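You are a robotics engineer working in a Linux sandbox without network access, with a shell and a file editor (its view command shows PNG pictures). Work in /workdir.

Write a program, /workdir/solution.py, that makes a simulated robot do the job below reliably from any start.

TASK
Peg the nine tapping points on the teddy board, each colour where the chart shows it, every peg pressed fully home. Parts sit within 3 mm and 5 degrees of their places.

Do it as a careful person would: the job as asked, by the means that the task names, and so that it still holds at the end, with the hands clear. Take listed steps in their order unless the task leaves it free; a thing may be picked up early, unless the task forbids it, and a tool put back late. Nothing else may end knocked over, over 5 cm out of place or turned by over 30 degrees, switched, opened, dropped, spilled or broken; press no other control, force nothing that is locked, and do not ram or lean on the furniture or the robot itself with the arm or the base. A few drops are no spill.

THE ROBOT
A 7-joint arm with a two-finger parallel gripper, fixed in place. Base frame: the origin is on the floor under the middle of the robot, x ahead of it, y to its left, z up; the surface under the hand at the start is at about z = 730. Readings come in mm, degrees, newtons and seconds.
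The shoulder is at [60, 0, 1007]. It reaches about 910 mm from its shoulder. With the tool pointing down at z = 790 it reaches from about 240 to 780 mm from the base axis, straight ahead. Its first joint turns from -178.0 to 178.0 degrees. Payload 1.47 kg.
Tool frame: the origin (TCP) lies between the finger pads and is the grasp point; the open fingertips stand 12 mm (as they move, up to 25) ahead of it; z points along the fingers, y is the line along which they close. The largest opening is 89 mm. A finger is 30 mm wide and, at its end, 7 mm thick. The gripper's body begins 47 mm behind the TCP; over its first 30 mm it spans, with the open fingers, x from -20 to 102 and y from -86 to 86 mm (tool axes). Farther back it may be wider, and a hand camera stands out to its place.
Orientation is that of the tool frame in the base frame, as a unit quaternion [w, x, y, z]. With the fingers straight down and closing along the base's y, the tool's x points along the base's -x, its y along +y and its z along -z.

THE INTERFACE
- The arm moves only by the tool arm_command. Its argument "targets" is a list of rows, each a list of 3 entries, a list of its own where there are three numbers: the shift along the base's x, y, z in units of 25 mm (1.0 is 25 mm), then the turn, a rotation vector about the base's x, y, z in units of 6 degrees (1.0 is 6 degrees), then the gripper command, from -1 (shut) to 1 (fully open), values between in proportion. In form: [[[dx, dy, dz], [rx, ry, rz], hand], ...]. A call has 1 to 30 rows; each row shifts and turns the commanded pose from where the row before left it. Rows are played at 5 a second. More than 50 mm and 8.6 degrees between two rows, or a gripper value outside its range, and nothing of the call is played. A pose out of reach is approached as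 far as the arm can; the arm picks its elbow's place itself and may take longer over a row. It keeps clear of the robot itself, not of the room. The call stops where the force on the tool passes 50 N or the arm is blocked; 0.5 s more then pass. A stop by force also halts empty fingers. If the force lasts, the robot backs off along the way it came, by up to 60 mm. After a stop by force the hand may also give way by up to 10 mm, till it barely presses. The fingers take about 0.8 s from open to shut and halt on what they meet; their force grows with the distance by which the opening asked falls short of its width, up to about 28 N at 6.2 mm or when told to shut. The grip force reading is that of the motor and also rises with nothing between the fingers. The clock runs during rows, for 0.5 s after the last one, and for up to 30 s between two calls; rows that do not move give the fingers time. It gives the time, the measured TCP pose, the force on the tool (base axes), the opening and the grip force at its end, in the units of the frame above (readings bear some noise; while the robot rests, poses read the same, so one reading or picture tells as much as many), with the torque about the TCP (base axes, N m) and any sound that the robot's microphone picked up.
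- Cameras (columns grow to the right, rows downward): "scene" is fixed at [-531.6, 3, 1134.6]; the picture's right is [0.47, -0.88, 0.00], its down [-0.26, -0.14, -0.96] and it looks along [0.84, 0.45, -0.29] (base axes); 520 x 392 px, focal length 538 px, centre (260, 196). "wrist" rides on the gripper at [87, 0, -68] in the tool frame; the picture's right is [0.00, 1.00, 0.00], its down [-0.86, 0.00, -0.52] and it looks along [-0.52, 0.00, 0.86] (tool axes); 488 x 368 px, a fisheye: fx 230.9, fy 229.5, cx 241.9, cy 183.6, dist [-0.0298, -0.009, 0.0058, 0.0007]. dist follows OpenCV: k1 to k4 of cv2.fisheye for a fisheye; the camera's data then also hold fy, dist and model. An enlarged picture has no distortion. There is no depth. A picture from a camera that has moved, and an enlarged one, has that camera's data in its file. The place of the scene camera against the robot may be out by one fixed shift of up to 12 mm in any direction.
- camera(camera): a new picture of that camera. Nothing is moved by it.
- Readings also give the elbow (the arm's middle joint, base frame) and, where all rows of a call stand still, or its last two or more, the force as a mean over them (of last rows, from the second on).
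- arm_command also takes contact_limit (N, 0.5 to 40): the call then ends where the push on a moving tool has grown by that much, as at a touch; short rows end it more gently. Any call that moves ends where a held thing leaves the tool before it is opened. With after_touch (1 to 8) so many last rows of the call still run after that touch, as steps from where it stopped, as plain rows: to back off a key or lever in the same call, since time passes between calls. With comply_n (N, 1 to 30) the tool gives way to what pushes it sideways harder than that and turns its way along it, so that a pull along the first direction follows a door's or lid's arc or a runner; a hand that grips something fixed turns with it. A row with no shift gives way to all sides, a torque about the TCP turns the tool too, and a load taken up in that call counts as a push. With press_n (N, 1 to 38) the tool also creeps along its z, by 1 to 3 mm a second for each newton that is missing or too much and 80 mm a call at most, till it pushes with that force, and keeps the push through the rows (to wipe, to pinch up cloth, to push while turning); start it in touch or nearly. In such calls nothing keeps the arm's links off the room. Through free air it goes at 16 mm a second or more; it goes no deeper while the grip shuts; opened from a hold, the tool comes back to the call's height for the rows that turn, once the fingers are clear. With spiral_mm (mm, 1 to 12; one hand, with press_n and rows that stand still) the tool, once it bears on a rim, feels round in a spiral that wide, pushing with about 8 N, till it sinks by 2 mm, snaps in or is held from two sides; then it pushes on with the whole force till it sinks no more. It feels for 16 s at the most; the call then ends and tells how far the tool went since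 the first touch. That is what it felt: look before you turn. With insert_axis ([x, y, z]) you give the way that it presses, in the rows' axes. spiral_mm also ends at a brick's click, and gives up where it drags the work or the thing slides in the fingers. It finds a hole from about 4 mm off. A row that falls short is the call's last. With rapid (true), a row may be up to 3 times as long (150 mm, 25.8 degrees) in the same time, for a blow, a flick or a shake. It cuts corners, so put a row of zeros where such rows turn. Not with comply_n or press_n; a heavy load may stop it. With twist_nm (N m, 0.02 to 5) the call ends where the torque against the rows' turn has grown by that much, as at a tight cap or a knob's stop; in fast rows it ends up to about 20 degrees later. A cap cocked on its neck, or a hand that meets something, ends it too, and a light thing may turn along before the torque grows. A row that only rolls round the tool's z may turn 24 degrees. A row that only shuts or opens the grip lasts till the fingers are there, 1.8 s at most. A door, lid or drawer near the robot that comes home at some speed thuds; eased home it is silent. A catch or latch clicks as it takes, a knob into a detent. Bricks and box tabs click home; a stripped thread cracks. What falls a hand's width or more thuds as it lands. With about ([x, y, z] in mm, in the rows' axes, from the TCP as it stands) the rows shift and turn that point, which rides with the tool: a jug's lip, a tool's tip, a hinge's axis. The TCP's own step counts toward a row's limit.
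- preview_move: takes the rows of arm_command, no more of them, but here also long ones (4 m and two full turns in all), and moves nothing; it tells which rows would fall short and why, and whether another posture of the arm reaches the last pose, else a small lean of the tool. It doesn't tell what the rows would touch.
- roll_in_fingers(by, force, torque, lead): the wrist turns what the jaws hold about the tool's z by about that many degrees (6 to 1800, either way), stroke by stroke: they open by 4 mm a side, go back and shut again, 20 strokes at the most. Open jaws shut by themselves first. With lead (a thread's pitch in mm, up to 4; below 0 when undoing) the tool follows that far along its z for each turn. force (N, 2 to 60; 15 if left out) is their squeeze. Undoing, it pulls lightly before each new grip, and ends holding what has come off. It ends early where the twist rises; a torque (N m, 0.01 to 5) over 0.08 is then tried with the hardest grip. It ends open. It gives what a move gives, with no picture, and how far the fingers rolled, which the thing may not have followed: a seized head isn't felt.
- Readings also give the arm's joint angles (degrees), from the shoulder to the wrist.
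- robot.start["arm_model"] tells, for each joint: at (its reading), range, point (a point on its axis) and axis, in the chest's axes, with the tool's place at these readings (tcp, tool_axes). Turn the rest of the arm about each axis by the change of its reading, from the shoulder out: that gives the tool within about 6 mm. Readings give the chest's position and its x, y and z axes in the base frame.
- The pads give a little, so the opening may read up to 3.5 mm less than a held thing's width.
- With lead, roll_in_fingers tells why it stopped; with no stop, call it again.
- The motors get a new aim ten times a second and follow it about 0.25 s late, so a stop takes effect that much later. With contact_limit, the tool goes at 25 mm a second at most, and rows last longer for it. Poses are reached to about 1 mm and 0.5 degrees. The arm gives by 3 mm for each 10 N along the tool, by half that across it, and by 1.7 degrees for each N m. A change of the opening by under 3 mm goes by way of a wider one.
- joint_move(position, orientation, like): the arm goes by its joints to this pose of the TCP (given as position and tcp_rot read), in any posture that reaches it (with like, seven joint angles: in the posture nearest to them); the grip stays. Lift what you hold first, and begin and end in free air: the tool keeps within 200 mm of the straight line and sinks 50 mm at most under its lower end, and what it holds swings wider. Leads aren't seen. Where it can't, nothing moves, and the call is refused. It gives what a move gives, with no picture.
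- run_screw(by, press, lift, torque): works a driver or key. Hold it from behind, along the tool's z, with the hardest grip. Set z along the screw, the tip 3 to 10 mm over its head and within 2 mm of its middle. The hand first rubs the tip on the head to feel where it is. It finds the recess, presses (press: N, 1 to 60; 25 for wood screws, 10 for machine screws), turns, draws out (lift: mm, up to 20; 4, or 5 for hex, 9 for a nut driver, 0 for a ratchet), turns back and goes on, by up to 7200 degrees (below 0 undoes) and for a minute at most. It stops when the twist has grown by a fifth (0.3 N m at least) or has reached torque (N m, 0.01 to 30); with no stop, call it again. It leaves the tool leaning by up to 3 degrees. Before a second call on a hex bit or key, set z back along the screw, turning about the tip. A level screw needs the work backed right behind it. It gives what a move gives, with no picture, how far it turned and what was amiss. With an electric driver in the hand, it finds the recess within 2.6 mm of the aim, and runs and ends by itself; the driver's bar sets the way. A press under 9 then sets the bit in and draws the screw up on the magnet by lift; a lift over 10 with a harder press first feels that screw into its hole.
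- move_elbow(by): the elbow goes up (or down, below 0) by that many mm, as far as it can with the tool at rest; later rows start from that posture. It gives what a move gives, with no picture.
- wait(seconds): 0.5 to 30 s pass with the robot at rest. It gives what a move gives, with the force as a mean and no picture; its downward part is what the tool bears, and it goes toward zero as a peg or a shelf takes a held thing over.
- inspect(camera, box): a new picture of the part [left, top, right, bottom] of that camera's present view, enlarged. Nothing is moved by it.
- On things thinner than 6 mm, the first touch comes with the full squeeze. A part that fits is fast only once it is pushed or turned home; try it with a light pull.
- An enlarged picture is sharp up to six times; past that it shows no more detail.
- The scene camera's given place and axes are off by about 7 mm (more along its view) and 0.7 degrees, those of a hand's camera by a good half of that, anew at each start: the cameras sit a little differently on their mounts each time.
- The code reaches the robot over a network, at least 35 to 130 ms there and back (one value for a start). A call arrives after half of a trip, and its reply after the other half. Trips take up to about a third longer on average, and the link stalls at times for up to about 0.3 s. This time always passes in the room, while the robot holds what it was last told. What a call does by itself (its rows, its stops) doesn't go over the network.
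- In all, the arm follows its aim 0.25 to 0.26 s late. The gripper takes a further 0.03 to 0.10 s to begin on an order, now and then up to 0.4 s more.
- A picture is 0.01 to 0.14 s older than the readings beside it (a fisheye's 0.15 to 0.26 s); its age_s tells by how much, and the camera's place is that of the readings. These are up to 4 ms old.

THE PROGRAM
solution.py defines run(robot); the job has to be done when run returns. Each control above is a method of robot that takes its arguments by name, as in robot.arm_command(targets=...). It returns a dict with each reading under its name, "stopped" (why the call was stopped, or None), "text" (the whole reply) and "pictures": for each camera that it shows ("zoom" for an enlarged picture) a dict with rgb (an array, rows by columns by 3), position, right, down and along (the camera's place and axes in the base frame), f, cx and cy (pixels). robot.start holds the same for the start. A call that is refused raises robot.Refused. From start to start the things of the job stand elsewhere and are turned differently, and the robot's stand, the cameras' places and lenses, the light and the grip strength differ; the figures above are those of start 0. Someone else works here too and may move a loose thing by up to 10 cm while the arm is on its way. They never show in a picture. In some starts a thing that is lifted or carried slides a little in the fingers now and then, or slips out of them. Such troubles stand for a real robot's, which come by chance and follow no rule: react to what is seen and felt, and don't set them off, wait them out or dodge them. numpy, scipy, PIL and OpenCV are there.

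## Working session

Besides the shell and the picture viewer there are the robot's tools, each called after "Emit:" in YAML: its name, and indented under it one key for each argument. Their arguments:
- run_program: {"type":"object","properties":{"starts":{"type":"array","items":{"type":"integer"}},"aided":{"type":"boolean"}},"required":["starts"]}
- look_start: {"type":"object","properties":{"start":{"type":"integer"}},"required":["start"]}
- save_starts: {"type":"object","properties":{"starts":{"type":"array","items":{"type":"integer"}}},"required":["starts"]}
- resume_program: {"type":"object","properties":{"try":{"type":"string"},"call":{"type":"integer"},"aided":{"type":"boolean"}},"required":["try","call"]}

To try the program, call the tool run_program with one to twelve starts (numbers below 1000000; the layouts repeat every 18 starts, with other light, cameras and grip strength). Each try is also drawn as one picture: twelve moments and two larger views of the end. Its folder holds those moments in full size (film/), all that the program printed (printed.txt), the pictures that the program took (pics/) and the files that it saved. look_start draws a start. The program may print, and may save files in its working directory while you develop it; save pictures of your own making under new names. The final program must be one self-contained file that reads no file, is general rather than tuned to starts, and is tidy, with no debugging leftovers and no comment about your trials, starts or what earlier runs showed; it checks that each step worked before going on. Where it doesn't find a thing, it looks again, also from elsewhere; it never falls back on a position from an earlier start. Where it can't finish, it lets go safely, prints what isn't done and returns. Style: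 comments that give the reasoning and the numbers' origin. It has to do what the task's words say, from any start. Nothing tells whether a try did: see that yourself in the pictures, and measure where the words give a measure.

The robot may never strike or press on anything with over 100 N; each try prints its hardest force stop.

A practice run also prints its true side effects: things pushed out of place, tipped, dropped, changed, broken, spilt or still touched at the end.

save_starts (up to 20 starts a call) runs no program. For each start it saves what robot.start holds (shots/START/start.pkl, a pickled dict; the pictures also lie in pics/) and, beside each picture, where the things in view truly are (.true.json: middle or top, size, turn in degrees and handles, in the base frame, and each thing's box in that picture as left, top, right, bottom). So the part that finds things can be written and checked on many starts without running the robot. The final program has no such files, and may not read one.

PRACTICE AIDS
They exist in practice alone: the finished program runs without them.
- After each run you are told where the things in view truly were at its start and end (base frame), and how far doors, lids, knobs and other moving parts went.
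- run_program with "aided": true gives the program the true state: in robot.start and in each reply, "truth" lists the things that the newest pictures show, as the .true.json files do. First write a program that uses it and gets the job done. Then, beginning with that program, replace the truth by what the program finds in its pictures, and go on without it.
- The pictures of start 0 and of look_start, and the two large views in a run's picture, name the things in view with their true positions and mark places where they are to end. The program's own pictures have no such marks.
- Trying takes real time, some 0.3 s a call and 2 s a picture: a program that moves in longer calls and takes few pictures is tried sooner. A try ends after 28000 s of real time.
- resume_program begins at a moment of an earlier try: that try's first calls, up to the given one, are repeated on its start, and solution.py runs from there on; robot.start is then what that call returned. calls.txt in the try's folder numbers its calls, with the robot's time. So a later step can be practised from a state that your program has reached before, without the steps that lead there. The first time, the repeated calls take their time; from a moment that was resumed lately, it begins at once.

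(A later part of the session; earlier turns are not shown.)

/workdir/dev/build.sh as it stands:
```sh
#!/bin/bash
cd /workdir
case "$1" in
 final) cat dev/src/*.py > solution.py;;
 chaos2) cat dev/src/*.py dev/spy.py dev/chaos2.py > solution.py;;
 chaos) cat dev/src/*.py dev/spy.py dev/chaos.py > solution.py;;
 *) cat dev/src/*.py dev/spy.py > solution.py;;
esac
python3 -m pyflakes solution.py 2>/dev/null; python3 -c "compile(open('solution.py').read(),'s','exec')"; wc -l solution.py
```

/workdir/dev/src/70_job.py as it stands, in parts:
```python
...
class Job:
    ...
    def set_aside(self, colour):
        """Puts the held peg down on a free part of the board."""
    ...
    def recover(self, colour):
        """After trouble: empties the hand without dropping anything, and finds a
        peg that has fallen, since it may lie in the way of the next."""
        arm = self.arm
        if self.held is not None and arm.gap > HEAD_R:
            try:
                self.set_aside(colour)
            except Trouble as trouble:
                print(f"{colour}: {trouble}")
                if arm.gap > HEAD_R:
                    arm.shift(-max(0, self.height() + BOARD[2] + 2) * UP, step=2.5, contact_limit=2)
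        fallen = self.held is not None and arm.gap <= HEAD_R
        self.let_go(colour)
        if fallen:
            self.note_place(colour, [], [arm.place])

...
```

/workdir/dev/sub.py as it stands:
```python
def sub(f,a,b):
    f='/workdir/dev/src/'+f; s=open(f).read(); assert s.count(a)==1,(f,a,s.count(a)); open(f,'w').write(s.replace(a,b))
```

```bash
cd /workdir; grep -l -i "slip" runs/*/printed.txt | while read f; do echo "$f: $(grep -i slip $f | tr '\n' ';')"; done; grep -h -B3 -A1 -i "left the\|leaves\|slip" runs/01[2-4]*/log.txt | cut -c1-220 | head -70
```

```text
runs/012_start17/printed.txt: black: the peg slipped out;
runs/014_start20/printed.txt: red: the peg slipped out;green: the peg slipped out;black: the peg slipped out;green: the peg slipped out;green: the peg slipped out;
runs/014_start25/printed.txt: red: the peg slipped out;yellow: the peg slipped out;green: the peg slipped out;pink: the peg slipped out;white: the peg slipped out;
runs/014_start26/printed.txt: purple: the peg slipped out;purple: the peg slipped out;purple: the peg slipped out;
runs/014_start33/printed.txt: red: the peg slipped out;yellow: the peg slipped out;purple: the peg slipped out;
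runs/015_start19/printed.txt: orange: the peg slipped out;purple: the peg slipped out;pink: the peg slipped out;white: the peg slipped out;orange: the peg slipped out;
runs/015_start20/printed.txt: red: the peg slipped out;green: the peg slipped out;black: the peg slipped out;green: the peg slipped out;red: the peg slipped out;
runs/015_start26/printed.txt: orange: the peg slipped out;purple: the peg slipped out;white: the peg slipped out;black: the peg slipped out;purple: the peg slipped out;
runs/015_start33/printed.txt: yellow: the peg slipped out;green: the peg slipped out;white: the peg slipped out;red: the peg slipped out;pink: the peg slipped out;
runs/016_start22/printed.txt: green: the peg slipped out;
runs/018_start110/printed.txt: pink: the peg slipped out;
insert black cpu 39
hover black cpu 39
   #262 t416 11 [276.6, -249.4, -0.5]  -> [396.9, 385.9, 830.3] F [0.68, -0.22, -0.18] gap 0.0  
TROUBLE in hover the peg slipped out
TROUBLE in insert the peg slipped out
TROUBLE in peg_in the peg slipped out
recover black cpu 39
--
   #55 t99 3 [0.0, 0.0, 0.0]  -> [526.6, 458.6, 830.7] F [-0.07, -0.04, 0.14] gap 0.0  
CHAOS lane
   #56 t101 7 [-213.8, -48.0, 1.0]  -> [314.0, 410.7, 831.6] F [-0.51, -0.21, -0.01] gap 0.0  
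TROUBLE in hover the peg slipped out
TROUBLE in insert the peg slipped out
TROUBLE in peg_in the peg slipped out
recover red cpu 23
--
   #162 t262 3 [0.0, 0.0, 0.0]  -> [257.1, 416.3, 829.1] F [0.19, -0.19, 0.15] gap 0.0  
CHAOS lane
   #163 t265 8 [199.8, 106.2, 2.0]  -> [457.1, 520.8, 832.6] F [0.31, 0.2, 0.18] gap 0.0  
TROUBLE in hover the peg slipped out
TROUBLE in insert the peg slipped out
TROUBLE in peg_in the peg slipped out
recover green cpu 29
--
hover black cpu 41
   #217 t356 13 [257.8, -218.6, 1.1]  -> [444.1, 388.1, 833.7] F [0.21, -0.09, -0.01] gap 0.0  
CHAOS way 7 8
TROUBLE in hover the peg slipped out
TROUBLE in insert the peg slipped out
TROUBLE in peg_in the peg slipped out
recover black cpu 41
--
   #297 t474 3 [0.0, 0.0, 0.0]  -> [281.4, 479.5, 834.6] F [-0.08, -0.09, 0.02] gap 0.0  
CHAOS lane
   #298 t476 9 [185.9, 37.0, -2.5]  -> [467.9, 518.1, 830.5] F [0.46, 0.14, 0.24] gap 0.0  
TROUBLE in hover the peg slipped out
TROUBLE in insert the peg slipped out
TROUBLE in peg_in the peg slipped out
recover green cpu 55
--
hover green cpu 75
   #386 t627 27 [187.9, -23.1, 0.5]  -> [452.1, 456.2, 821.9] F [0.06, -0.06, -0.26] gap 0.1  heard: thud
CHAOS way 1 22
TROUBLE in hover the peg slipped out
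TROUBLE in peg_in the peg slipped out
recover green cpu 75
--
hover red cpu 27
   #56 t110 12 [-95.3, 267.3, 0.8]  -> [407.5, 386.9, 831.8] F [-0.02, 0.31, -0.07] gap 0.0  
CHAOS way 2 7
TROUBLE in hover the peg slipped out
TROUBLE in insert the peg slipped out
TROUBLE in peg_in the peg slipped out
recover red cpu 27
--
hover yellow cpu 28
   #78 t147 11 [-226.7, 130.6, -0.7]  -> [542.5, 431.7, 836.0] F [-0.21, 0.05, -0.24] gap 0.0  
CHAOS way 2 6
TROUBLE in hover the peg slipped out
TROUBLE in insert the peg slipped out
TROUBLE in peg_in the peg slipped out
recover yellow cpu 28
--
   #101 t185 3 [0.0, 0.0, 0.0]  -> [410.3, 447.9, 832.3] F [-0.03, 0.07, 0.17] gap 0.0  
CHAOS lane
   #102 t187 7 [177.4, -84.8, 1.0]  -> [586.6, 362.6, 833.3] F [0.41, 0.14, 0.2] gap 0.0  
TROUBLE in hover the peg slipped out
TROUBLE in insert the peg slipped out
TROUBLE in peg_in the peg slipped out
recover green cpu 31
```

```bash
cd /workdir; python3 - <<'E'
exec(open('/workdir/dev/sub.py').read())
sub('70_job.py','''                self.set_aside(colour)
            except Trouble as trouble:
''','''                self.set_aside(colour)
            except (Trouble, self.robot.Refused) as trouble:
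''')
E
bash dev/build.sh final; cp solution.py dev/final_b.py; awk 'length>110' solution.py; diff dev/final_a.py solution.py; grep -n -i -E "open\(|pickle|truth|trial|start [0-9]|debug|layout" solution.py; python3 - <<'E'
import ast,re
src=open('/workdir/solution.py').read(); t=ast.parse(src)
names=[n.name for n in ast.walk(t) if isinstance(n,(ast.FunctionDef,ast.ClassDef))]+[x.id for n in t.body if isinstance(n,ast.Assign) for y in n.targets for x in ast.walk(y) if isinstance(x,ast.Name)]
print('unused:',[n for n in names if len(re.findall(r'\b'+n+r'\b',src))<2])
E
```

```text
1737 solution.py
32a33
> FOOT = np.array([180.0, 180.0, 160.0])      # round the robot's white foot, which is no peg
124a126
> NEAREST = 180.0                     # from the shoulder in plan: the task's 240 mm from the base axis
194c196
<         stretched elbow (23 degrees) or a straight wrist."""
---
>         stretched elbow (23 degrees), a straight wrist or the robot's own foot."""
199c201,202
<                  + beyond(q5, -115, 115) + beyond(q6, 14, 160) + beyond(q7, -158, 158))
---
>                  + beyond(q5, -115, 115) + beyond(q6, 14, 160) + beyond(q7, -158, 158)
>                  + beyond(norm((places - self.shoulder)[:, :2]), NEAREST, np.inf))
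277,280c280,285
<     def untwist(self):
<         """In free air: goes back to that posture."""
<         wanted = self.joints(self.place[None], self.tool[None])[0]
<         x, y, z, w = (float(v) for v in Rotation.from_matrix(self.tool).as_quat())
---
>     def untwist(self, place, tool):
>         """In free air: goes by the joints to a pose in that posture, unless it has both."""
>         if self.twist() < 40 and norm(place - self.place) < 20:
>             return
>         wanted = self.joints(place[None], tool[None])[0]
>         x, y, z, w = (float(v) for v in Rotation.from_matrix(tool).as_quat())
283c288
<                 position=self.place.tolist(), orientation=[w, x, y, z], like=wanted.tolist())
---
>                 position=place.tolist(), orientation=[w, x, y, z], like=wanted.tolist())
360a366,370
>     def balance(self, rgb):
>         """Colours of the hand camera as parts of white.  All three end at the
>         same level, so that what is overexposed takes on no tint."""
>         return np.float32(np.minimum(rgb / self.white, 255 / self.white.max()))
> 
447,452c457,464
<     # A twisted shoulder can meet the robot's stand.  It is put right high over
<     # the board, where the hand has room to swing.
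<     for limit in (100, 40):
<         if arm.twist() > limit:
<             go(table.at(0, -60, 200), orientation(np.zeros(3), table.yaw + 270))
<             arm.untwist()
---
>     # A twisted arm can meet the robot's own body and stick there.  It is put
>     # right high over the board, where the hand has room to swing.
>     high = table.at(0, -60, 200), orientation(np.zeros(3), table.yaw + 270)
>     for again in (False, True):
>         if again or arm.twist() > 100:
>             go(*high)
>             arm.shift(max(0, high[0][2] - arm.place[2]) * UP)
>             arm.untwist(*high)
564a577
> FUR = (0.66, 0.475, 0.36)           # the bear's fur, not scaled
706,709c719,725
<     """The colour that white has in this light, from the board's rings."""
<     circle = (HOLE_R + RING_R) / 2 * turn(UP, np.arange(0, 360, 30))[:, :, 0]
<     rings = table.at(*np.array(list(POINTS.values())).T)[:, None] + circle
<     return np.median([view.sample(view.pixels(rings)) for view in views], (0, 1, 2))
---
>     """The colour that white has in this light, from the board's rings.  Where
>     these are overexposed, the fur round them tells it."""
>     holes = table.at(*np.array(list(POINTS.values())).T)[:, None]
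>     circle = turn(UP, np.arange(0, 360, 30))[:, :, 0]
>     white, fur = (np.median([view.sample(view.pixels(holes + radius * circle)) for view in views], (0, 1, 2))
>                   for radius in ((HOLE_R + RING_R) / 2, RING_R + 4))
>     return fur / FUR if white.max() > 250 else white
743c759
<     dots = np.median(view.sample(pixels), 1) / table.white
---
>     dots = table.balance(np.median(view.sample(pixels), 1))
757,758c773
<     browns = [np.float32(likeness(cv2.GaussianBlur(view.rgb, (0, 0), 1) / table.white, "strip", 0.6))
<               for view in views]
---
>     browns = [likeness(table.balance(cv2.GaussianBlur(view.rgb, (0, 0), 1)), "strip", 0.6) for view in views]
794c809
<         rgb = view.sample(pixels) / table.white
---
>         rgb = table.balance(view.sample(pixels))
855,856c870,871
<         self.rgb = cv2.GaussianBlur(view.rgb, (0, 0), 0.8) / np.float32(table.white)
<         self.roots = np.sqrt(self.rgb)
---
>         self.rgb = cv2.GaussianBlur(view.rgb, (0, 0), 0.8)
>         self.roots = np.sqrt(self.rgb / np.float32(table.white))
874,875c889,891
<         head, warmed = likeness(self.rgb, colour, 0.4), likeness(self.rgb / BOARD_GLOW, colour, 0.6)
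<         self.like = np.float32(np.dstack([head, np.maximum(head, warmed), likeness(self.rgb, "stem", 0.5)]))
---
>         rgb = table.balance(self.rgb)
>         head, warmed = likeness(rgb, colour, 0.4), likeness(rgb / BOARD_GLOW, colour, 0.6)
>         self.like = np.dstack([head, np.maximum(head, warmed), likeness(rgb, "stem", 0.5)])
952c968
< def blobs(view, scale, colour, white):
---
> def blobs(view, scale, colour, table):
956c972
<     rgb = cv2.resize(view.rgb, None, fx=shrink, fy=shrink, interpolation=cv2.INTER_AREA) / np.float32(white)
---
>     rgb = table.balance(cv2.resize(view.rgb, None, fx=shrink, fy=shrink, interpolation=cv2.INTER_AREA))
984c1000
<             sums += covered[..., None] * view.sample(pixels, blobs(view, scale, colour, table.white))
---
>             sums += covered[..., None] * view.sample(pixels, blobs(view, scale, colour, table))
1237c1253,1254
< SURE = 0.14         # from close by, a peg's outline scores 0.17 or more, other things under 0.12
---
> SURE = 0.13         # from close by, a peg's outline scores 0.14 or more, other things under 0.12
> FAINT = 0.08        # that of a white peg on an overexposed table
1361,1362c1378
<         if self.arm.twist() > 40:
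<             self.arm.untwist()
---
>         self.arm.untwist(self.arm.place, self.arm.tool)
1369c1385,1386
<         table.clutter = find_strips(views, table)
---
>         foot = Box(np.append(self.arm.shoulder[:2], table.z), np.eye(3), FOOT / 2, FOOT[0] / 2)
>         table.clutter = [foot] + find_strips(views, table)
1390,1391c1407,1409
<         """Measures a peg from close by; gives the evidence of it."""
<         table = self.table
---
>         """Measures a peg from close by; gives the evidence of it.  In glare a peg
>         shows only faintly, so if a whole search finds nothing sure, its best find counts."""
>         table, best, found = self.table, FAINT, None
1398a1417,1418
>             finally:
>                 del table.pegs[colour]
1400,1407c1420,1432
<                 if score > SURE:
<                     # Any other peg that was thought to be in this very place is not.
<                     table.pegs = {c: p for c, p in table.pegs.items() if norm(p.head - peg.head) > HEAD_R}
<                     table.pegs[colour] = peg
<                     self.home.intersection_update(table.pegs)
<                     return [Evidence(view, colour, table) for view in views]
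<         table.pegs.pop(colour, None)
<         raise Trouble("the peg was not found")
---
>                 vacant = all(norm(other.head - peg.head) > 2 * HEAD_R for other in table.pegs.values())
>                 if best < SURE and score > (best if vacant else SURE):
>                     best, found = score, (peg, views)
>             if best >= SURE:
>                 break
>         if found is None:
>             raise Trouble("the peg was not found")
>         # Any other peg that was thought to be in this very place is not.
>         peg, views = found
>         table.pegs = {c: p for c, p in table.pegs.items() if norm(p.head - peg.head) > HEAD_R}
>         table.pegs[colour] = peg
>         self.home.intersection_update(table.pegs)
>         return [Evidence(view, colour, table) for view in views]
1649c1674
<             except Trouble as trouble:
---
>             except (Trouble, self.robot.Refused) as trouble:
unused: ['run', '__call__']
```

```bash
cd /workdir; python3 - <<'E'
exec(open('/workdir/dev/sub.py').read())
sub('70_job.py','''        # Any other peg that was thought to be in this very place is not.
        peg, views = found
''','''        peg, views = found
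        # Any other peg that was thought to be in this very place is not.
''')
E
bash dev/build.sh final; cp solution.py dev/final_b.py
```

```text
1737 solution.py
```

Emit:
run_program:
  starts: [300,301,302,303,304,305,306,307,308]

```text
start 300: the program ran to its end; ended at 745 s after 434 calls; force stops 0; side effects: none; picture: runs/030_start300/film.png
truly, at the start (base frame, mm): teddy board middle [400.0, 460.0, 743.0], turned 0.0 degrees; red peg middle [645.0, 311.0, 748.0], turned 83.0 degrees; orange peg middle [227.0, 659.0, 748.0], turned 59.0 degrees; yellow peg middle [646.0, 487.0, 748.0], turned -28.0 degrees; green peg middle [291.0, 663.0, 748.0], turned 21.0 degrees; blue peg middle [182.0, 457.0, 748.0], turned -150.0 degrees; purple peg middle [630.0, 567.0, 748.0], turned 30.0 degrees; pink peg middle [528.0, 546.0, 739.0], turned 91.0 degrees; white peg middle [264.0, 523.0, 748.0], turned 78.0 degrees; black peg middle [250.0, 305.0, 748.0], turned 27.0 degrees; peg strip middle [228.0, 480.0, 740.0], turned 0.0 degrees
truly, at the end (base frame, mm): teddy board middle [400.0, 460.0, 743.0], turned 0.0 degrees; red peg middle [313.0, 410.0, 761.0], turned -169.0 degrees; orange peg middle [400.0, 572.0, 761.0], turned 65.0 degrees; yellow peg middle [375.0, 543.0, 761.0], turned 146.0 degrees; green peg middle [457.0, 522.0, 761.0], turned 25.0 degrees; blue peg middle [363.0, 499.0, 761.0], turned -154.0 degrees; purple peg middle [400.0, 485.0, 761.0], turned 8.0 degrees; pink peg middle [400.0, 449.0, 761.0], turned 121.0 degrees; white peg middle [367.0, 420.0, 761.0], turned 79.0 degrees; black peg middle [447.0, 386.0, 761.0], turned 18.0 degrees; peg strip middle [228.0, 480.0, 740.0], turned 0.0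 degrees; peg strip middle [572.0, 480.0, 740.0], turned 0.0 degrees; flashcards middle [715.0, 395.0, 738.0], turned 6.0 degrees; pocket pad middle [720.0, 500.0, 739.0], turned 180.0 degrees; points chart middle [409.0, 794.0, 863.0], turned -1.0 degrees
truly, parts that move: mailer left inner wall turns from 90 (shut) to 0 (open) degrees: 0 at the start, 0 to 0 on the way, 0 at the end; mailer left outer wall turns from 90 (shut) to 0 (open) degrees: 0 at the start, 0 to 0 on the way, 0 at the end; mailer left wall top turns from 90 (shut) to 0 (open) degrees: 0 at the start, 0 to 0 on the way, 0 at the end; mailer left front ear turns from 90 (shut) to 0 (open) degrees: -0 at the start, -0 to -0 on the way, -0 at the end; mailer left back ear turns from 90 (shut) to 0 (open) degrees: 0 at the start, 0 to 0 on the way, 0 at the end
red: the peg slipped out
red: the peg is no longer where it was
all nine pegs are home

start 301: the program ran to its end; ended at 473 s after 292 calls; force stops 0; side effects: none; picture: runs/030_start301/film.png
truly, at the start (base frame, mm): teddy board middle [400.0, 460.0, 743.0], turned 0.0 degrees; red peg middle [563.0, 300.0, 748.0], turned 167.0 degrees; orange peg middle [274.0, 474.0, 747.0], turned -16.0 degrees; yellow peg middle [612.0, 527.0, 748.0], turned -110.0 degrees; green peg middle [179.0, 355.0, 748.0], turned -149.0 degrees; blue peg middle [324.0, 272.0, 748.0], turned -75.0 degrees; purple peg middle [649.0, 381.0, 748.0], turned 162.0 degrees; pink peg middle [555.0, 611.0, 748.0], turned 46.0 degrees; white peg middle [191.0, 436.0, 748.0], turned -50.0 degrees; black peg middle [231.0, 321.0, 748.0], turned 153.0 degrees; peg strip middle [238.0, 480.0, 740.0], turned -1.0 degrees; peg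 strip middle [572.0, 480.0, 740.0], turned 0.0 degrees
truly, at the end (base frame, mm): teddy board middle [400.0, 460.0, 743.0], turned 0.0 degrees; red peg middle [313.0, 410.0, 761.0], turned 170.0 degrees; orange peg middle [400.0, 572.0, 761.0], turned -81.0 degrees; yellow peg middle [375.0, 543.0, 761.0], turned -112.0 degrees; green peg middle [457.0, 522.0, 761.0], turned -152.0 degrees; blue peg middle [363.0, 499.0, 761.0], turned -70.0 degrees; purple peg middle [400.0, 485.0, 761.0], turned -175.0 degrees; pink peg middle [400.0, 449.0, 761.0], turned 68.0 degrees; white peg middle [367.0, 420.0, 761.0], turned -43.0 degrees; black peg middle [447.0, 386.0, 761.0], turned 151.0 degrees; peg strip middle [238.0, 480.0, 740.0], turned -1.0 degrees; peg strip middle [572.0, 480.0, 740.0], turned 0.0 degrees; flashcards middle [715.0, 395.0, 738.0], turned 6.0 degrees; points chart middle [426.0, 778.0, 863.0], turned -11.0 degrees; pocket pad middle [720.0, 500.0, 739.0], turned 180.0 degrees
truly, parts that move: mailer left inner wall turns from 90 (shut) to 0 (open) degrees: 0 at the start, 0 to 0 on the way, 0 at the end; mailer left wall top turns from 90 (shut) to 0 (open) degrees: 0 at the start, 0 to 0 on the way, 0 at the end; mailer left front ear turns from 90 (shut) to 0 (open) degrees: -0 at the start, -0 to -0 on the way, -0 at the end; mailer left outer wall turns from 90 (shut) to 0 (open) degrees: 0 at the start, 0 to 0 on the way, 0 at the end; mailer left back ear turns from 90 (shut) to 0 (open) degrees: 0 at the start, 0 to 0 on the way, 0 at the end
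all nine pegs are home

start 302: the program ran to its end; ended at 679 s after 409 calls; force stops 0; side effects: none; picture: runs/030_start302/film.png
truly, at the start (base frame, mm): teddy board middle [300.0, 510.0, 743.0], turned 0.0 degrees; red peg middle [558.0, 657.0, 748.0], turned 111.0 degrees; orange peg middle [110.0, 716.0, 748.0], turned -4.0 degrees; yellow peg middle [497.0, 369.0, 748.0], turned -84.0 degrees; green peg middle [82.0, 529.0, 739.0], turned -89.0 degrees; blue peg middle [123.0, 343.0, 748.0], turned -22.0 degrees; purple peg middle [462.0, 703.0, 748.0], turned 69.0 degrees; pink peg middle [433.0, 329.0, 748.0], turned 83.0 degrees; white peg middle [88.0, 572.0, 748.0], turned 152.0 degrees; black peg middle [138.0, 670.0, 748.0], turned 131.0 degrees; peg strip middle [134.0, 525.0, 740.0], turned 3.0 degrees
truly, at the end (base frame, mm): teddy board middle [300.0, 510.0, 743.0], turned 0.0 degrees; red peg middle [213.0, 460.0, 761.0], turned 89.0 degrees; orange peg middle [300.0, 622.0, 761.0], turned -16.0 degrees; yellow peg middle [275.0, 593.0, 761.0], turned -53.0 degrees; green peg middle [357.0, 572.0, 761.0], turned -64.0 degrees; blue peg middle [263.0, 549.0, 761.0], turned -17.0 degrees; purple peg middle [300.0, 535.0, 761.0], turned 165.0 degrees; pink peg middle [300.0, 499.0, 761.0], turned 88.0 degrees; white peg middle [267.0, 470.0, 761.0], turned 144.0 degrees; black peg middle [347.0, 436.0, 761.0], turned 125.0 degrees; peg strip middle [134.0, 525.0, 740.0], turned 3.0 degrees; peg strip middle [472.0, 530.0, 740.0], turned 0.0 degrees; points chart middle [353.0, 840.0, 863.0], turned -2.0 degrees; flashcards middle [615.0, 445.0, 738.0], turned 6.0 degrees; pocket pad middle [620.0,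 550.0, 739.0], turned 180.0 degrees; balm tin middle [625.0, 635.0, 739.0], turned 0.0 degrees
truly, parts that move: mailer left inner wall turns from 90 (shut) to 0 (open) degrees: 0 at the start, 0 to 0 on the way, 0 at the end; mailer left wall top turns from 90 (shut) to 0 (open) degrees: 0 at the start, 0 to 0 on the way, 0 at the end; mailer left front ear turns from 90 (shut) to 0 (open) degrees: -0 at the start, -0 to -0 on the way, -0 at the end; mailer left lid wing turns from 90 (shut) to 0 (open) degrees: 0 at the start, 0 to 0 on the way, 0 at the end
red: the peg is no longer where it was
all nine pegs are home

start 303: the program ran to its end; ended at 481 s after 296 calls; force stops 0; side effects: none; picture: runs/030_start303/film.png
truly, at the start (base frame, mm): teddy board middle [337.0, 489.0, 743.0], turned 0.0 degrees; red peg middle [471.0, 413.0, 748.0], turned 95.0 degrees; orange peg middle [382.0, 667.0, 748.0], turned 94.0 degrees; yellow peg middle [589.0, 477.0, 748.0], turned 109.0 degrees; green peg middle [180.0, 376.0, 748.0], turned 100.0 degrees; blue peg middle [125.0, 637.0, 748.0], turned 153.0 degrees; purple peg middle [584.0, 522.0, 748.0], turned 137.0 degrees; pink peg middle [476.0, 539.0, 748.0], turned 177.0 degrees; white peg middle [227.0, 678.0, 748.0], turned -103.0 degrees; black peg middle [443.0, 680.0, 748.0], turned -27.0 degrees; peg strip middle [178.0, 530.0, 740.0], turned 0.0 degrees
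truly, at the end (base frame, mm): teddy board middle [337.0, 489.0, 743.0], turned 0.0 degrees; red peg middle [250.0, 439.0, 761.0], turned 97.0 degrees; orange peg middle [337.0, 601.0, 761.0], turned 110.0 degrees; yellow peg middle [312.0, 572.0, 761.0], turned -162.0 degrees; green peg middle [394.0, 551.0, 761.0], turned 104.0 degrees; blue peg middle [300.0, 528.0, 761.0], turned 158.0 degrees; purple peg middle [337.0, 514.0, 761.0], turned 130.0 degrees; pink peg middle [337.0, 478.0, 761.0], turned 128.0 degrees; white peg middle [304.0, 449.0, 761.0], turned -114.0 degrees; black peg middle [384.0, 415.0, 761.0], turned -67.0 degrees; peg strip middle [522.0, 530.0, 740.0], turned 0.0 degrees; peg strip middle [178.0, 530.0, 740.0], turned 0.0 degrees; flashcards middle [665.0, 445.0, 738.0], turned 6.0 degrees; pocket pad middle [670.0, 550.0, 739.0], turned -180.0 degrees; balm tin middle [675.0, 635.0, 739.0], turned 0.0 degrees
truly, parts that move: mailer left inner wall turns from 90 (shut) to 0 (open) degrees: 0 at the start, 0 to 0 on the way, 0 at the end; mailer left wall top turns from 90 (shut) to 0 (open) degrees: 0 at the start, 0 to 0 on the way, 0 at the end; mailer left front ear turns from 90 (shut) to 0 (open) degrees: -0 at the start, -0 to -0 on the way, -0 at the end
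all nine pegs are home

start 304: the program ran to its end; ended at 817 s after 466 calls; force stops 0; side effects: none; picture: runs/030_start304/film.png
truly, at the start (base frame, mm): teddy board middle [350.0, 460.0, 743.0], turned 0.0 degrees; red peg middle [586.0, 358.0, 748.0], turned -114.0 degrees; orange peg middle [189.0, 341.0, 748.0], turned 34.0 degrees; yellow peg middle [581.0, 510.0, 748.0], turned 103.0 degrees; green peg middle [414.0, 652.0, 748.0], turned -92.0 degrees; blue peg middle [209.0, 460.0, 748.0], turned 170.0 degrees; purple peg middle [485.0, 644.0, 748.0], turned 85.0 degrees; pink peg middle [513.0, 314.0, 748.0], turned -175.0 degrees; white peg middle [94.0, 564.0, 738.0], turned -109.0 degrees; black peg middle [157.0, 291.0, 748.0], turned -108.0 degrees; peg strip middle [178.0, 480.0, 740.0], turned 0.0 degrees
truly, at the end (base frame, mm): teddy board middle [350.0, 458.0, 743.0], turned 0.0 degrees; red peg middle [263.0, 408.0, 761.0], turned -104.0 degrees; orange peg middle [350.0, 570.0, 761.0], turned 56.0 degrees; yellow peg middle [325.0, 541.0, 761.0], turned 128.0 degrees; green peg middle [407.0, 520.0, 761.0], turned -102.0 degrees; blue peg middle [313.0, 497.0, 761.0], turned 170.0 degrees; purple peg middle [350.0, 483.0, 761.0], turned 79.0 degrees; pink peg middle [350.0, 447.0, 761.0], turned 101.0 degrees; white peg middle [317.0, 418.0, 761.0], turned -100.0 degrees; black peg middle [397.0, 384.0, 761.0], turned -93.0 degrees; peg strip middle [178.0, 480.0, 740.0], turned 0.0 degrees; peg strip middle [522.0, 480.0, 740.0], turned 0.0 degrees; flashcards middle [665.0, 395.0, 738.0], turned 6.0 degrees; pocket pad middle [670.0, 500.0, 739.0], turned 180.0 degrees
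truly, parts that move: mailer left inner wall turns from 90 (shut) to 0 (open) degrees: 0 at the start, 0 to 0 on the way, 0 at the end; mailer left outer wall turns from 90 (shut) to 0 (open) degrees: 0 at the start, 0 to 0 on the way, 0 at the end; mailer left wall top turns from 90 (shut) to 0 (open) degrees: 0 at the start, 0 to 0 on the way, 0 at the end; mailer left front ear turns from 90 (shut) to 0 (open) degrees: -0 at the start, -0 to -0 on the way, -0 at the end; mailer left back ear turns from 90 (shut) to 0 (open) degrees: 0 at the start, 0 to 0 on the way, 0 at the end
red: the peg slipped out
all nine pegs are home

start 305: the program ran to its end; ended at 546 s after 343 calls; force stops 0; side effects: none; picture: runs/030_start305/film.png
truly, at the start (base frame, mm): teddy board middle [350.0, 460.0, 743.0], turned 0.0 degrees; red peg middle [601.0, 535.0, 748.0], turned 26.0 degrees; orange peg middle [137.0, 574.0, 748.0], turned -23.0 degrees; yellow peg middle [485.0, 528.0, 748.0], turned 123.0 degrees; green peg middle [326.0, 283.0, 748.0], turned 167.0 degrees; blue peg middle [215.0, 456.0, 748.0], turned -154.0 degrees; purple peg middle [486.0, 466.0, 748.0], turned -116.0 degrees; pink peg middle [590.0, 506.0, 739.0], turned -82.0 degrees; white peg middle [192.0, 300.0, 748.0], turned -127.0 degrees; black peg middle [122.0, 635.0, 748.0], turned 123.0 degrees; peg strip middle [178.0, 480.0, 740.0], turned 0.0 degrees
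truly, at the end (base frame, mm): teddy board middle [350.0, 460.0, 743.0], turned 0.0 degrees; red peg middle [263.0, 410.0, 761.0], turned 78.0 degrees; orange peg middle [350.0, 572.0, 761.0], turned -37.0 degrees; yellow peg middle [325.0, 543.0, 761.0], turned 132.0 degrees; green peg middle [407.0, 522.0, 761.0], turned 172.0 degrees; blue peg middle [313.0, 499.0, 761.0], turned -153.0 degrees; purple peg middle [350.0, 485.0, 761.0], turned -121.0 degrees; pink peg middle [350.0, 449.0, 761.0], turned 146.0 degrees; white peg middle [317.0, 420.0, 761.0], turned -128.0 degrees; black peg middle [397.0, 386.0, 761.0], turned 119.0 degrees; peg strip middle [178.0, 480.0, 740.0], turned 0.0 degrees; peg strip middle [531.0, 490.0, 740.0], turned 2.0 degrees; flashcards middle [665.0, 395.0, 738.0], turned 6.0 degrees; points chart middle [395.0, 776.0, 863.0], turned 8.0 degrees; pocket pad middle [670.0, 500.0, 739.0], turned 180.0 degrees
truly, parts that move: mailer left inner wall turns from 90 (shut) to 0 (open) degrees: 0 at the start, 0 to 0 on the way, 0 at the end; mailer left wall top turns from 90 (shut) to 0 (open) degrees: 0 at the start, 0 to 0 on the way, 0 at the end; mailer left front ear turns from 90 (shut) to 0 (open) degrees: -0 at the start, -0 to -0 on the way, -0 at the end; mailer left outer wall turns from 90 (shut) to 0 (open) degrees: 0 at the start, 0 to 0 on the way, 0 at the end; mailer left back ear turns from 90 (shut) to 0 (open) degrees: 0 at the start, 0 to 0 on the way, 0 at the end
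all nine pegs are home

start 306: the program ran to its end; ended at 560 s after 336 calls; force stops 0; side effects: none; picture: runs/030_start306/film.png
truly, at the start (base frame, mm): teddy board middle [250.0, 510.0, 743.0], turned 0.0 degrees; red peg middle [503.0, 687.0, 748.0], turned 106.0 degrees; orange peg middle [80.0, 341.0, 748.0], turned 132.0 degrees; yellow peg middle [478.0, 342.0, 748.0], turned -150.0 degrees; green peg middle [27.0, 449.0, 748.0], turned 104.0 degrees; blue peg middle [61.0, 387.0, 748.0], turned 91.0 degrees; purple peg middle [386.0, 562.0, 748.0], turned 161.0 degrees; pink peg middle [514.0, 583.0, 748.0], turned 178.0 degrees; white peg middle [62.0, 683.0, 748.0], turned -72.0 degrees; black peg middle [122.0, 698.0, 748.0], turned -164.0 degrees; peg strip middle [78.0, 530.0, 740.0], turned 0.0 degrees; peg strip middle [422.0, 530.0, 740.0], turned 0.0 degrees
truly, at the end (base frame, mm): teddy board middle [250.0, 510.0, 743.0], turned 0.0 degrees; red peg middle [163.0, 460.0, 761.0], turned 175.0 degrees; orange peg middle [250.0, 622.0, 761.0], turned 148.0 degrees; yellow peg middle [225.0, 593.0, 761.0], turned -118.0 degrees; green peg middle [307.0, 572.0, 761.0], turned 105.0 degrees; blue peg middle [213.0, 549.0, 761.0], turned 93.0 degrees; purple peg middle [250.0, 535.0, 761.0], turned 168.0 degrees; pink peg middle [250.0, 499.0, 761.0], turned 102.0 degrees; white peg middle [217.0, 470.0, 761.0], turned -64.0 degrees; black peg middle [297.0, 436.0, 761.0], turned -160.0 degrees; peg strip middle [78.0, 530.0, 740.0], turned 0.0 degrees; points chart middle [346.0, 825.0, 863.0], turned 0.0 degrees; peg strip middle [422.0, 530.0, 740.0], turned 0.0 degrees
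truly, parts that move: mailer left inner wall turns from 90 (shut) to 0 (open) degrees: 0 at the start, 0 to 0 on the way, 0 at the end; mailer left wall top turns from 90 (shut) to 0 (open) degrees: 0 at the start, 0 to 0 on the way, 0 at the end; mailer left front ear turns from 90 (shut) to 0 (open) degrees: -0 at the start, -0 to -0 on the way, -0 at the end; mailer left lid wing turns from 90 (shut) to 0 (open) degrees: 0 at the start, 0 to 0 on the way, 0 at the end
pink: the peg slipped out
all nine pegs are home

start 307: the program ran to its end; ended at 537 s after 327 calls; force stops 0; side effects: none; picture: runs/030_start307/film.png
truly, at the start (base frame, mm): teddy board middle [710.0, 100.0, 743.0], turned -90.0 degrees; red peg middle [632.0, -157.0, 748.0], turned -97.0 degrees; orange peg middle [548.0, 286.0, 748.0], turned 36.0 degrees; yellow peg middle [702.0, -44.0, 753.0], turned -172.0 degrees; green peg middle [578.0, 245.0, 748.0], turned 112.0 degrees; blue peg middle [654.0, 237.0, 748.0], turned -15.0 degrees; purple peg middle [597.0, -47.0, 748.0], turned 72.0 degrees; pink peg middle [546.0, -55.0, 748.0], turned -129.0 degrees; white peg middle [649.0, 325.0, 748.0], turned -138.0 degrees; black peg middle [860.0, 242.0, 748.0], turned -95.0 degrees; flashcards middle [645.0, -215.0, 738.0], turned -84.0 degrees; peg strip middle [730.0, -72.0, 740.0], turned -90.0 degrees; mailer left inner wall middle [663.0, -321.0, 731.0], turned to 0.0 degrees (shut 90.0, open 0.0); pocket pad middle [750.0, -220.0, 739.0], turned 90.0 degrees; mailer left front ear middle [571.0, -397.0, 731.0], turned to -0.0 degrees (shut 90.0, open 0.0); mailer left wall top middle [663.0, -355.0, 731.0], turned to 0.0 degrees (shut 90.0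, open 0.0)
truly, at the end (base frame, mm): teddy board middle [709.0, 100.0, 743.0], turned -90.0 degrees; red peg middle [659.0, 187.0, 761.0], turned -97.0 degrees; orange peg middle [821.0, 100.0, 761.0], turned -69.0 degrees; yellow peg middle [792.0, 125.0, 761.0], turned 44.0 degrees; green peg middle [771.0, 43.0, 761.0], turned 106.0 degrees; blue peg middle [748.0, 137.0, 761.0], turned -25.0 degrees; purple peg middle [734.0, 100.0, 761.0], turned 107.0 degrees; pink peg middle [698.0, 100.0, 761.0], turned -156.0 degrees; white peg middle [669.0, 133.0, 761.0], turned -62.0 degrees; black peg middle [635.0, 53.0, 761.0], turned -149.0 degrees; peg strip middle [730.0, -72.0, 740.0], turned -90.0 degrees; flashcards middle [645.0, -215.0, 738.0], turned -84.0 degrees; pocket pad middle [750.0, -220.0, 739.0], turned 90.0 degrees; balm tin middle [835.0, -225.0, 739.0], turned -90.0 degrees; peg strip middle [730.0, 272.0, 740.0], turned -90.0 degrees; points chart middle [1003.0, 91.0, 863.0], turned -86.0 degrees
truly, parts that move: mailer left inner wall turns from 90 (shut) to 0 (open) degrees: 0 at the start, 0 to 0 on the way, 0 at the end; mailer left front ear turns from 90 (shut) to 0 (open) degrees: -0 at the start, -0 to -0 on the way, -0 at the end; mailer left wall top turns from 90 (shut) to 0 (open) degrees: 0 at the start, 0 to 0 on the way, 0 at the end
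green: stopped on the way: stopped in row 13: the held thing left the tool; the commanded pose is now the measured one
all nine pegs are home

start 308: the program ran to its end; ended at 477 s after 298 calls; force stops 0; side effects: none; picture: runs/030_start308/film.png
truly, at the start (base frame, mm): teddy board middle [400.0, 460.0, 743.0], turned 0.0 degrees; red peg middle [450.0, 279.0, 748.0], turned 16.0 degrees; orange peg middle [344.0, 642.0, 748.0], turned 73.0 degrees; yellow peg middle [541.0, 323.0, 748.0], turned 167.0 degrees; green peg middle [178.0, 534.0, 748.0], turned 9.0 degrees; blue peg middle [261.0, 435.0, 748.0], turned 63.0 degrees; purple peg middle [597.0, 635.0, 748.0], turned 33.0 degrees; pink peg middle [536.0, 430.0, 748.0], turned -74.0 degrees; white peg middle [195.0, 645.0, 748.0], turned -82.0 degrees; black peg middle [189.0, 605.0, 748.0], turned 20.0 degrees; peg strip middle [228.0, 480.0, 740.0], turned 0.0 degrees
truly, at the end (base frame, mm): teddy board middle [400.0, 460.0, 743.0], turned 0.0 degrees; red peg middle [313.0, 410.0, 761.0], turned 8.0 degrees; orange peg middle [400.0, 572.0, 761.0], turned 54.0 degrees; yellow peg middle [375.0, 543.0, 761.0], turned 173.0 degrees; green peg middle [457.0, 522.0, 761.0], turned 7.0 degrees; blue peg middle [363.0, 499.0, 761.0], turned 57.0 degrees; purple peg middle [400.0, 485.0, 761.0], turned 142.0 degrees; pink peg middle [400.0, 449.0, 761.0], turned -78.0 degrees; white peg middle [367.0, 420.0, 761.0], turned -82.0 degrees; black peg middle [447.0, 386.0, 761.0], turned 20.0 degrees; peg strip middle [228.0, 480.0, 740.0], turned 0.0 degrees; points chart middle [412.0, 791.0, 863.0], turned 2.0 degrees; peg strip middle [572.0, 480.0, 740.0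], turned 0.0 degrees
truly, parts that move: mailer left inner wall turns from 90 (shut) to 0 (open) degrees: 0 at the start, 0 to 0 on the way, 0 at the end; mailer left outer wall turns from 90 (shut) to 0 (open) degrees: 0 at the start, 0 to 0 on the way, 0 at the end; mailer left wall top turns from 90 (shut) to 0 (open) degrees: 0 at the start, 0 to 0 on the way, 0 at the end; mailer left front ear turns from 90 (shut) to 0 (open) degrees: -0 at the start, -0 to -0 on the way, -0 at the end; mailer left back ear turns from 90 (shut) to 0 (open) degrees: 0 at the start, 0 to 0 on the way, 0 at the end
all nine pegs are home
```

View /workdir/runs/030_start300/film.png

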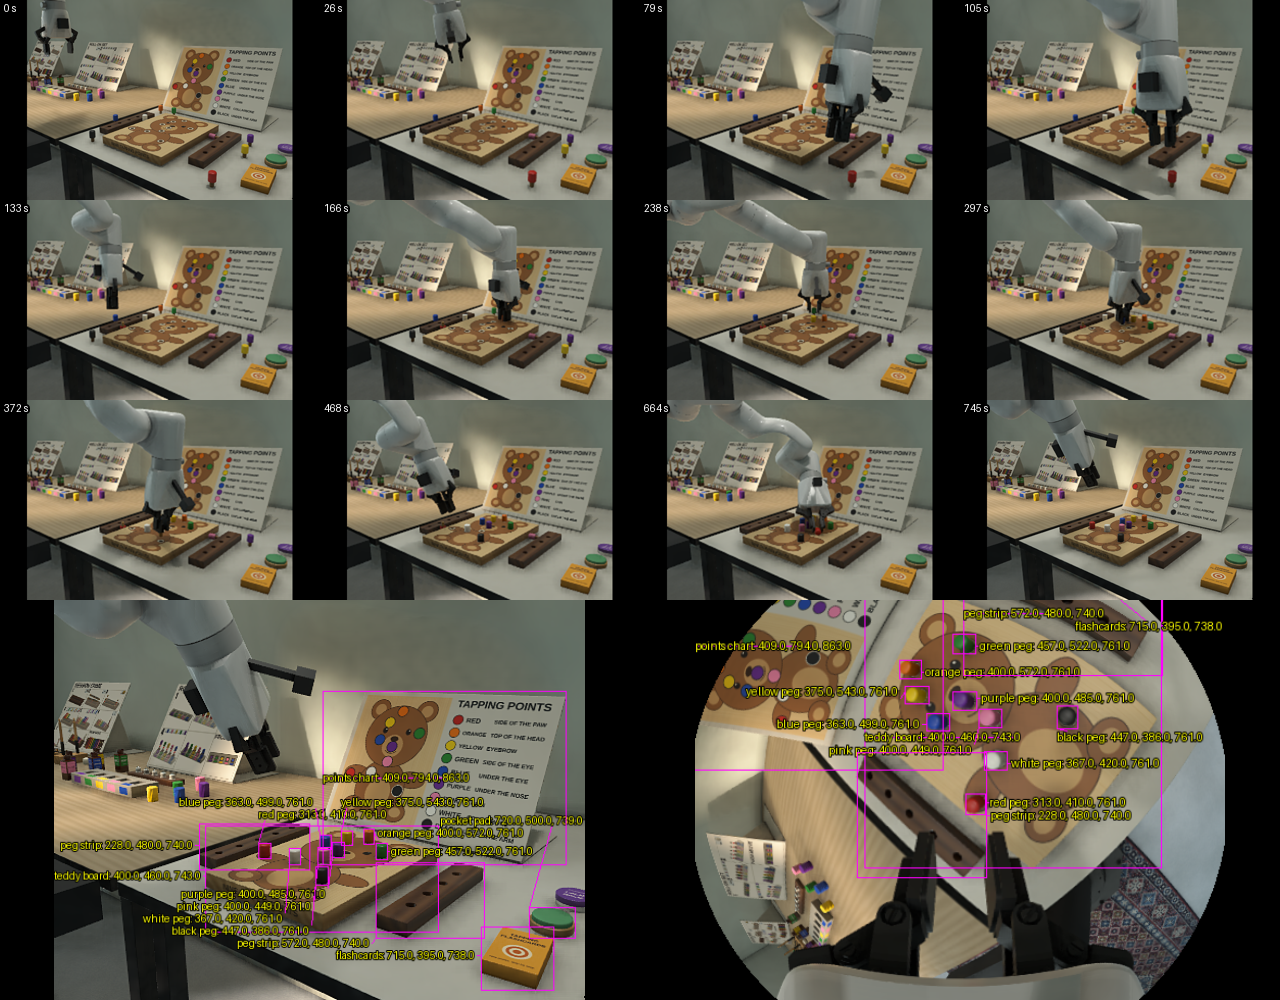

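View /workdir/runs/030_start304/film.png

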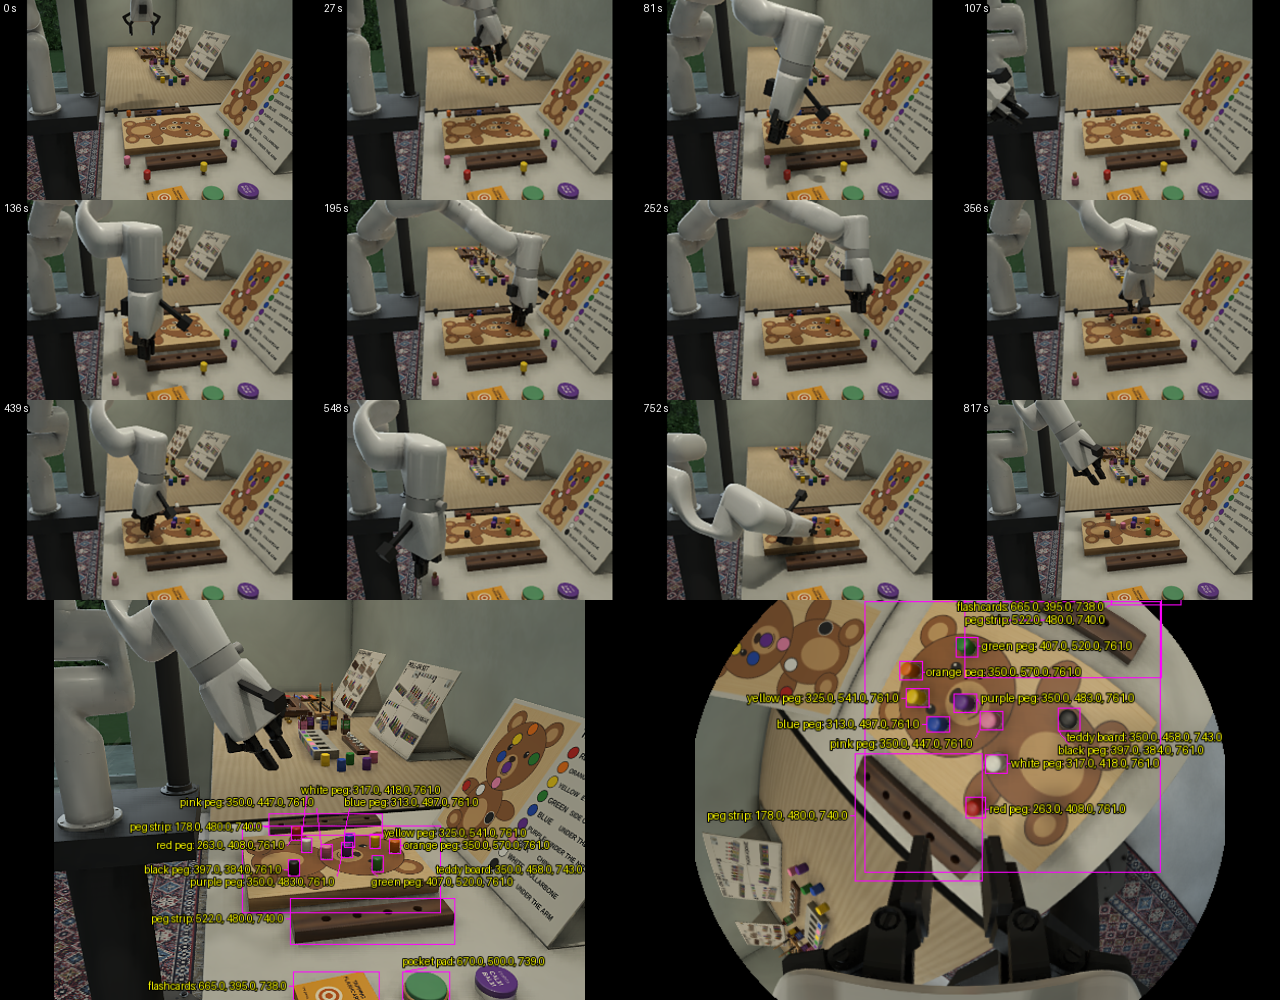

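```bash
cd /workdir; cat dev/chaos.py; for d in runs/014* runs/015*; do echo $d; grep -E "^CHAOS|^= locate|TROUBLE in locate|^= grasp" $d/log.txt | awk '/^= grasp/{next} /^= locate/{if(c){print "   ", c, "| from", last, "| to", $3,$4,$5,$6; c=""}; last=$3" "$4" "$5} /^CHAOS/{c=$0} /TROUBLE/{if(c){print "   ",c,"| from",last,"LOST"; c=""}}'; done
```

```text
# ---- development only: lets pegs fall on the way, to exercise the recovery
_follow=Arm.follow; CH=dict(n=0,rnd=None,done={})
def follow(self,places,tools,**options):
    j=JOB[0]
    if CH['rnd'] is None: CH['rnd']=np.random.default_rng(int(abs(self.robot.start['pictures']['wrist']['rgb'].astype(int).sum())))
    rnd=CH['rnd']
    if j.held is not None and CH['n']<5 and len(places)>3 and self.gap>10 and rnd.random()<.55:
        b=j.table.on_board(places)
        if rnd.random()<.6:
            # stop over a lane and let go there
            side=np.sign(b[0,0]); p=j.table.at(side*rnd.uniform(122,138),rnd.uniform(-70,110),CARRY+TIP+18)
            if abs(j.held.axis[2])>.9:
                t=turn(turn(UP,rnd.uniform(0,360))[:,0],rnd.uniform(10,25))@self.tool
                try: _follow(self,*find_path(self,j.table,(p-t@j.held.head-18*UP,t),hand_shape(20)),rest=2)
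                except Trouble: return _follow(self,places,tools,**options)
                self.set_fingers(26); self.set_fingers(0); CH['n']+=1; say('CHAOS lane'); return True
        else:
            k=rnd.integers(1,len(places)); rows=[[[float(v) for v in s/25],[float(v) for v in t/6],-.35 if k<=i<k+3 else -1.] for i,(s,t) in enumerate(zip(np.diff(np.vstack([self.place,places]),axis=0),turn_between(np.concatenate([[self.tool],tools[:-1]]),tools)))]
            rows=rows[:25]+[[[0,0,0],[0,0,0],-.35 if i<k+3-len(rows) else -1.] for i in range(5)]
            self.reading=self.robot.arm_command(targets=rows); CH['n']+=1; say('CHAOS way',k,len(places)); return True
    return _follow(self,places,tools,**options)
Arm.follow=follow
runs/014_start20
    CHAOS lane | from ('red', [50.2, -181.2, | to ('red', [124.6, -43.8, -17.4],
    CHAOS lane | from ('green', [-221.2, 73.5, | to ('green', [-140.1, -43.1, -5.5],
    CHAOS way 7 8 | from ('black', [-210.9, 144.6, | to ('black', [16.4, -49.4, 25.9],
    CHAOS lane | from ('green', [-140.4, -42.9, | to ('green', [-136.7, 20.2, -18.2],
    CHAOS way 1 22 | from ('green', [-137.5, 20.3, | to ('green', [-137.9, 24.8, -17.9],
runs/014_start25
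    CHAOS way 2 7 | from ('red', [169.7, -171.6, | to ('red', [90.8, -132.0, 24.4],
    CHAOS way 2 6 | from ('yellow', [229.3, 152.8, | to ('yellow', [128.6, 87.1, -19.2],
    CHAOS lane | from ('green', [-158.9, -182.1, | to ('green', [-138.2, -1.5, -2.5],
    CHAOS way 5 6 | from ('pink', [236.8, 67.1, | to ('pink', [16.8, -12.4, 9.0],
    CHAOS lane | from ('white', [-226.1, 62.2, | to ('white', [-127.6, 4.7, -13.9],
runs/014_start26
    CHAOS lane | from ('orange', [-174.6, -181.7, | to ('orange', [-133.8, 158.6, -17.8],
    CHAOS way 5 8 | from ('purple', [143.7, 134.0, | to ('purple', [1.1, -35.0, 24.5],
    CHAOS lane | from ('purple', [1.2, -35.3, | to ('purple', [21.7, -49.2, 8.8],
    CHAOS way 6 12 | from ('purple', [21.6, -48.4, | to ('purple', [-21.3, -17.3, 8.8],
runs/014_start33
    CHAOS lane | from ('red', [134.4, -75.4, | to ('red', [120.3, 77.6, -18.3],
    CHAOS lane | from ('yellow', [251.2, -10.4, | to ('yellow', [140.5, 56.0, -17.9],
    CHAOS way 1 6 | from ('purple', [245.6, 35.0, | to ('purple', [198.9, 35.4, 18.5],
runs/015_start19
    CHAOS way 12 27 | from ('orange', [-185.7, -161.6, | to ('orange', [6.5, -39.7, 25.0],
    CHAOS lane | from ('purple', [146.7, -113.0, | to ('purple', [122.1, 37.9, -18.5],
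    CHAOS lane | from ('pink', [154.8, -163.9, | to ('pink', [137.1, -85.1, -17.6],
    CHAOS lane | from ('white', [-225.4, -61.0, | to ('white', [-131.9, 27.5, -17.9],
    CHAOS way 12 35 | from ('orange', [6.5, -40.0, | to ('orange', [11.1, -60.1, 9.3],
runs/015_start20
    CHAOS lane | from ('red', [49.9, -181.1, | to ('red', [126.9, -26.0, -17.6],
    CHAOS lane | from ('green', [-222.6, 74.2, | to ('green', [-167.0, -39.4, 2.9],
    CHAOS way 7 8 | from ('black', [-211.3, 145.1, | to ('black', [44.3, -78.9, 9.1],
    CHAOS way 1 23 | from ('green', [-167.1, -39.8, | to ('green', [-128.5, -59.9, -18.2],
    CHAOS way 12 20 | from ('red', [152.8, -124.9, LOST
runs/015_start26
    CHAOS lane | from ('orange', [-174.9, -182.2, | to ('orange', [-134.9, 106.0, -17.6],
    CHAOS way 5 9 | from ('purple', [143.9, 134.0, | to ('purple', [5.5, -39.4, 24.7],
    CHAOS lane | from ('white', [-155.7, 159.2, | to ('white', [-124.3, -61.8, -17.9],
    CHAOS lane | from ('black', [-210.9, 36.3, LOST
    CHAOS lane | from ('purple', [5.2, -39.1, | to ('purple', [174.0, 15.5, 2.3],
runs/015_start33
    CHAOS lane | from ('yellow', [251.7, -10.5, | to ('yellow', [150.0, 144.0, -18.4],
    CHAOS lane | from ('green', [-156.8, -112.8, | to ('green', [-67.1, -0.3, 8.8],
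    CHAOS way 1 6 | from ('white', [-111.2, 188.8, | to ('white', [-68.6, 107.1, 9.1],
    CHAOS way 4 20 | from ('red', [157.8, -99.9, LOST
    CHAOS way 1 12 | from ('pink', [54.9, -4.2, | to ('pink', [26.3, 19.3, 9.6],
```

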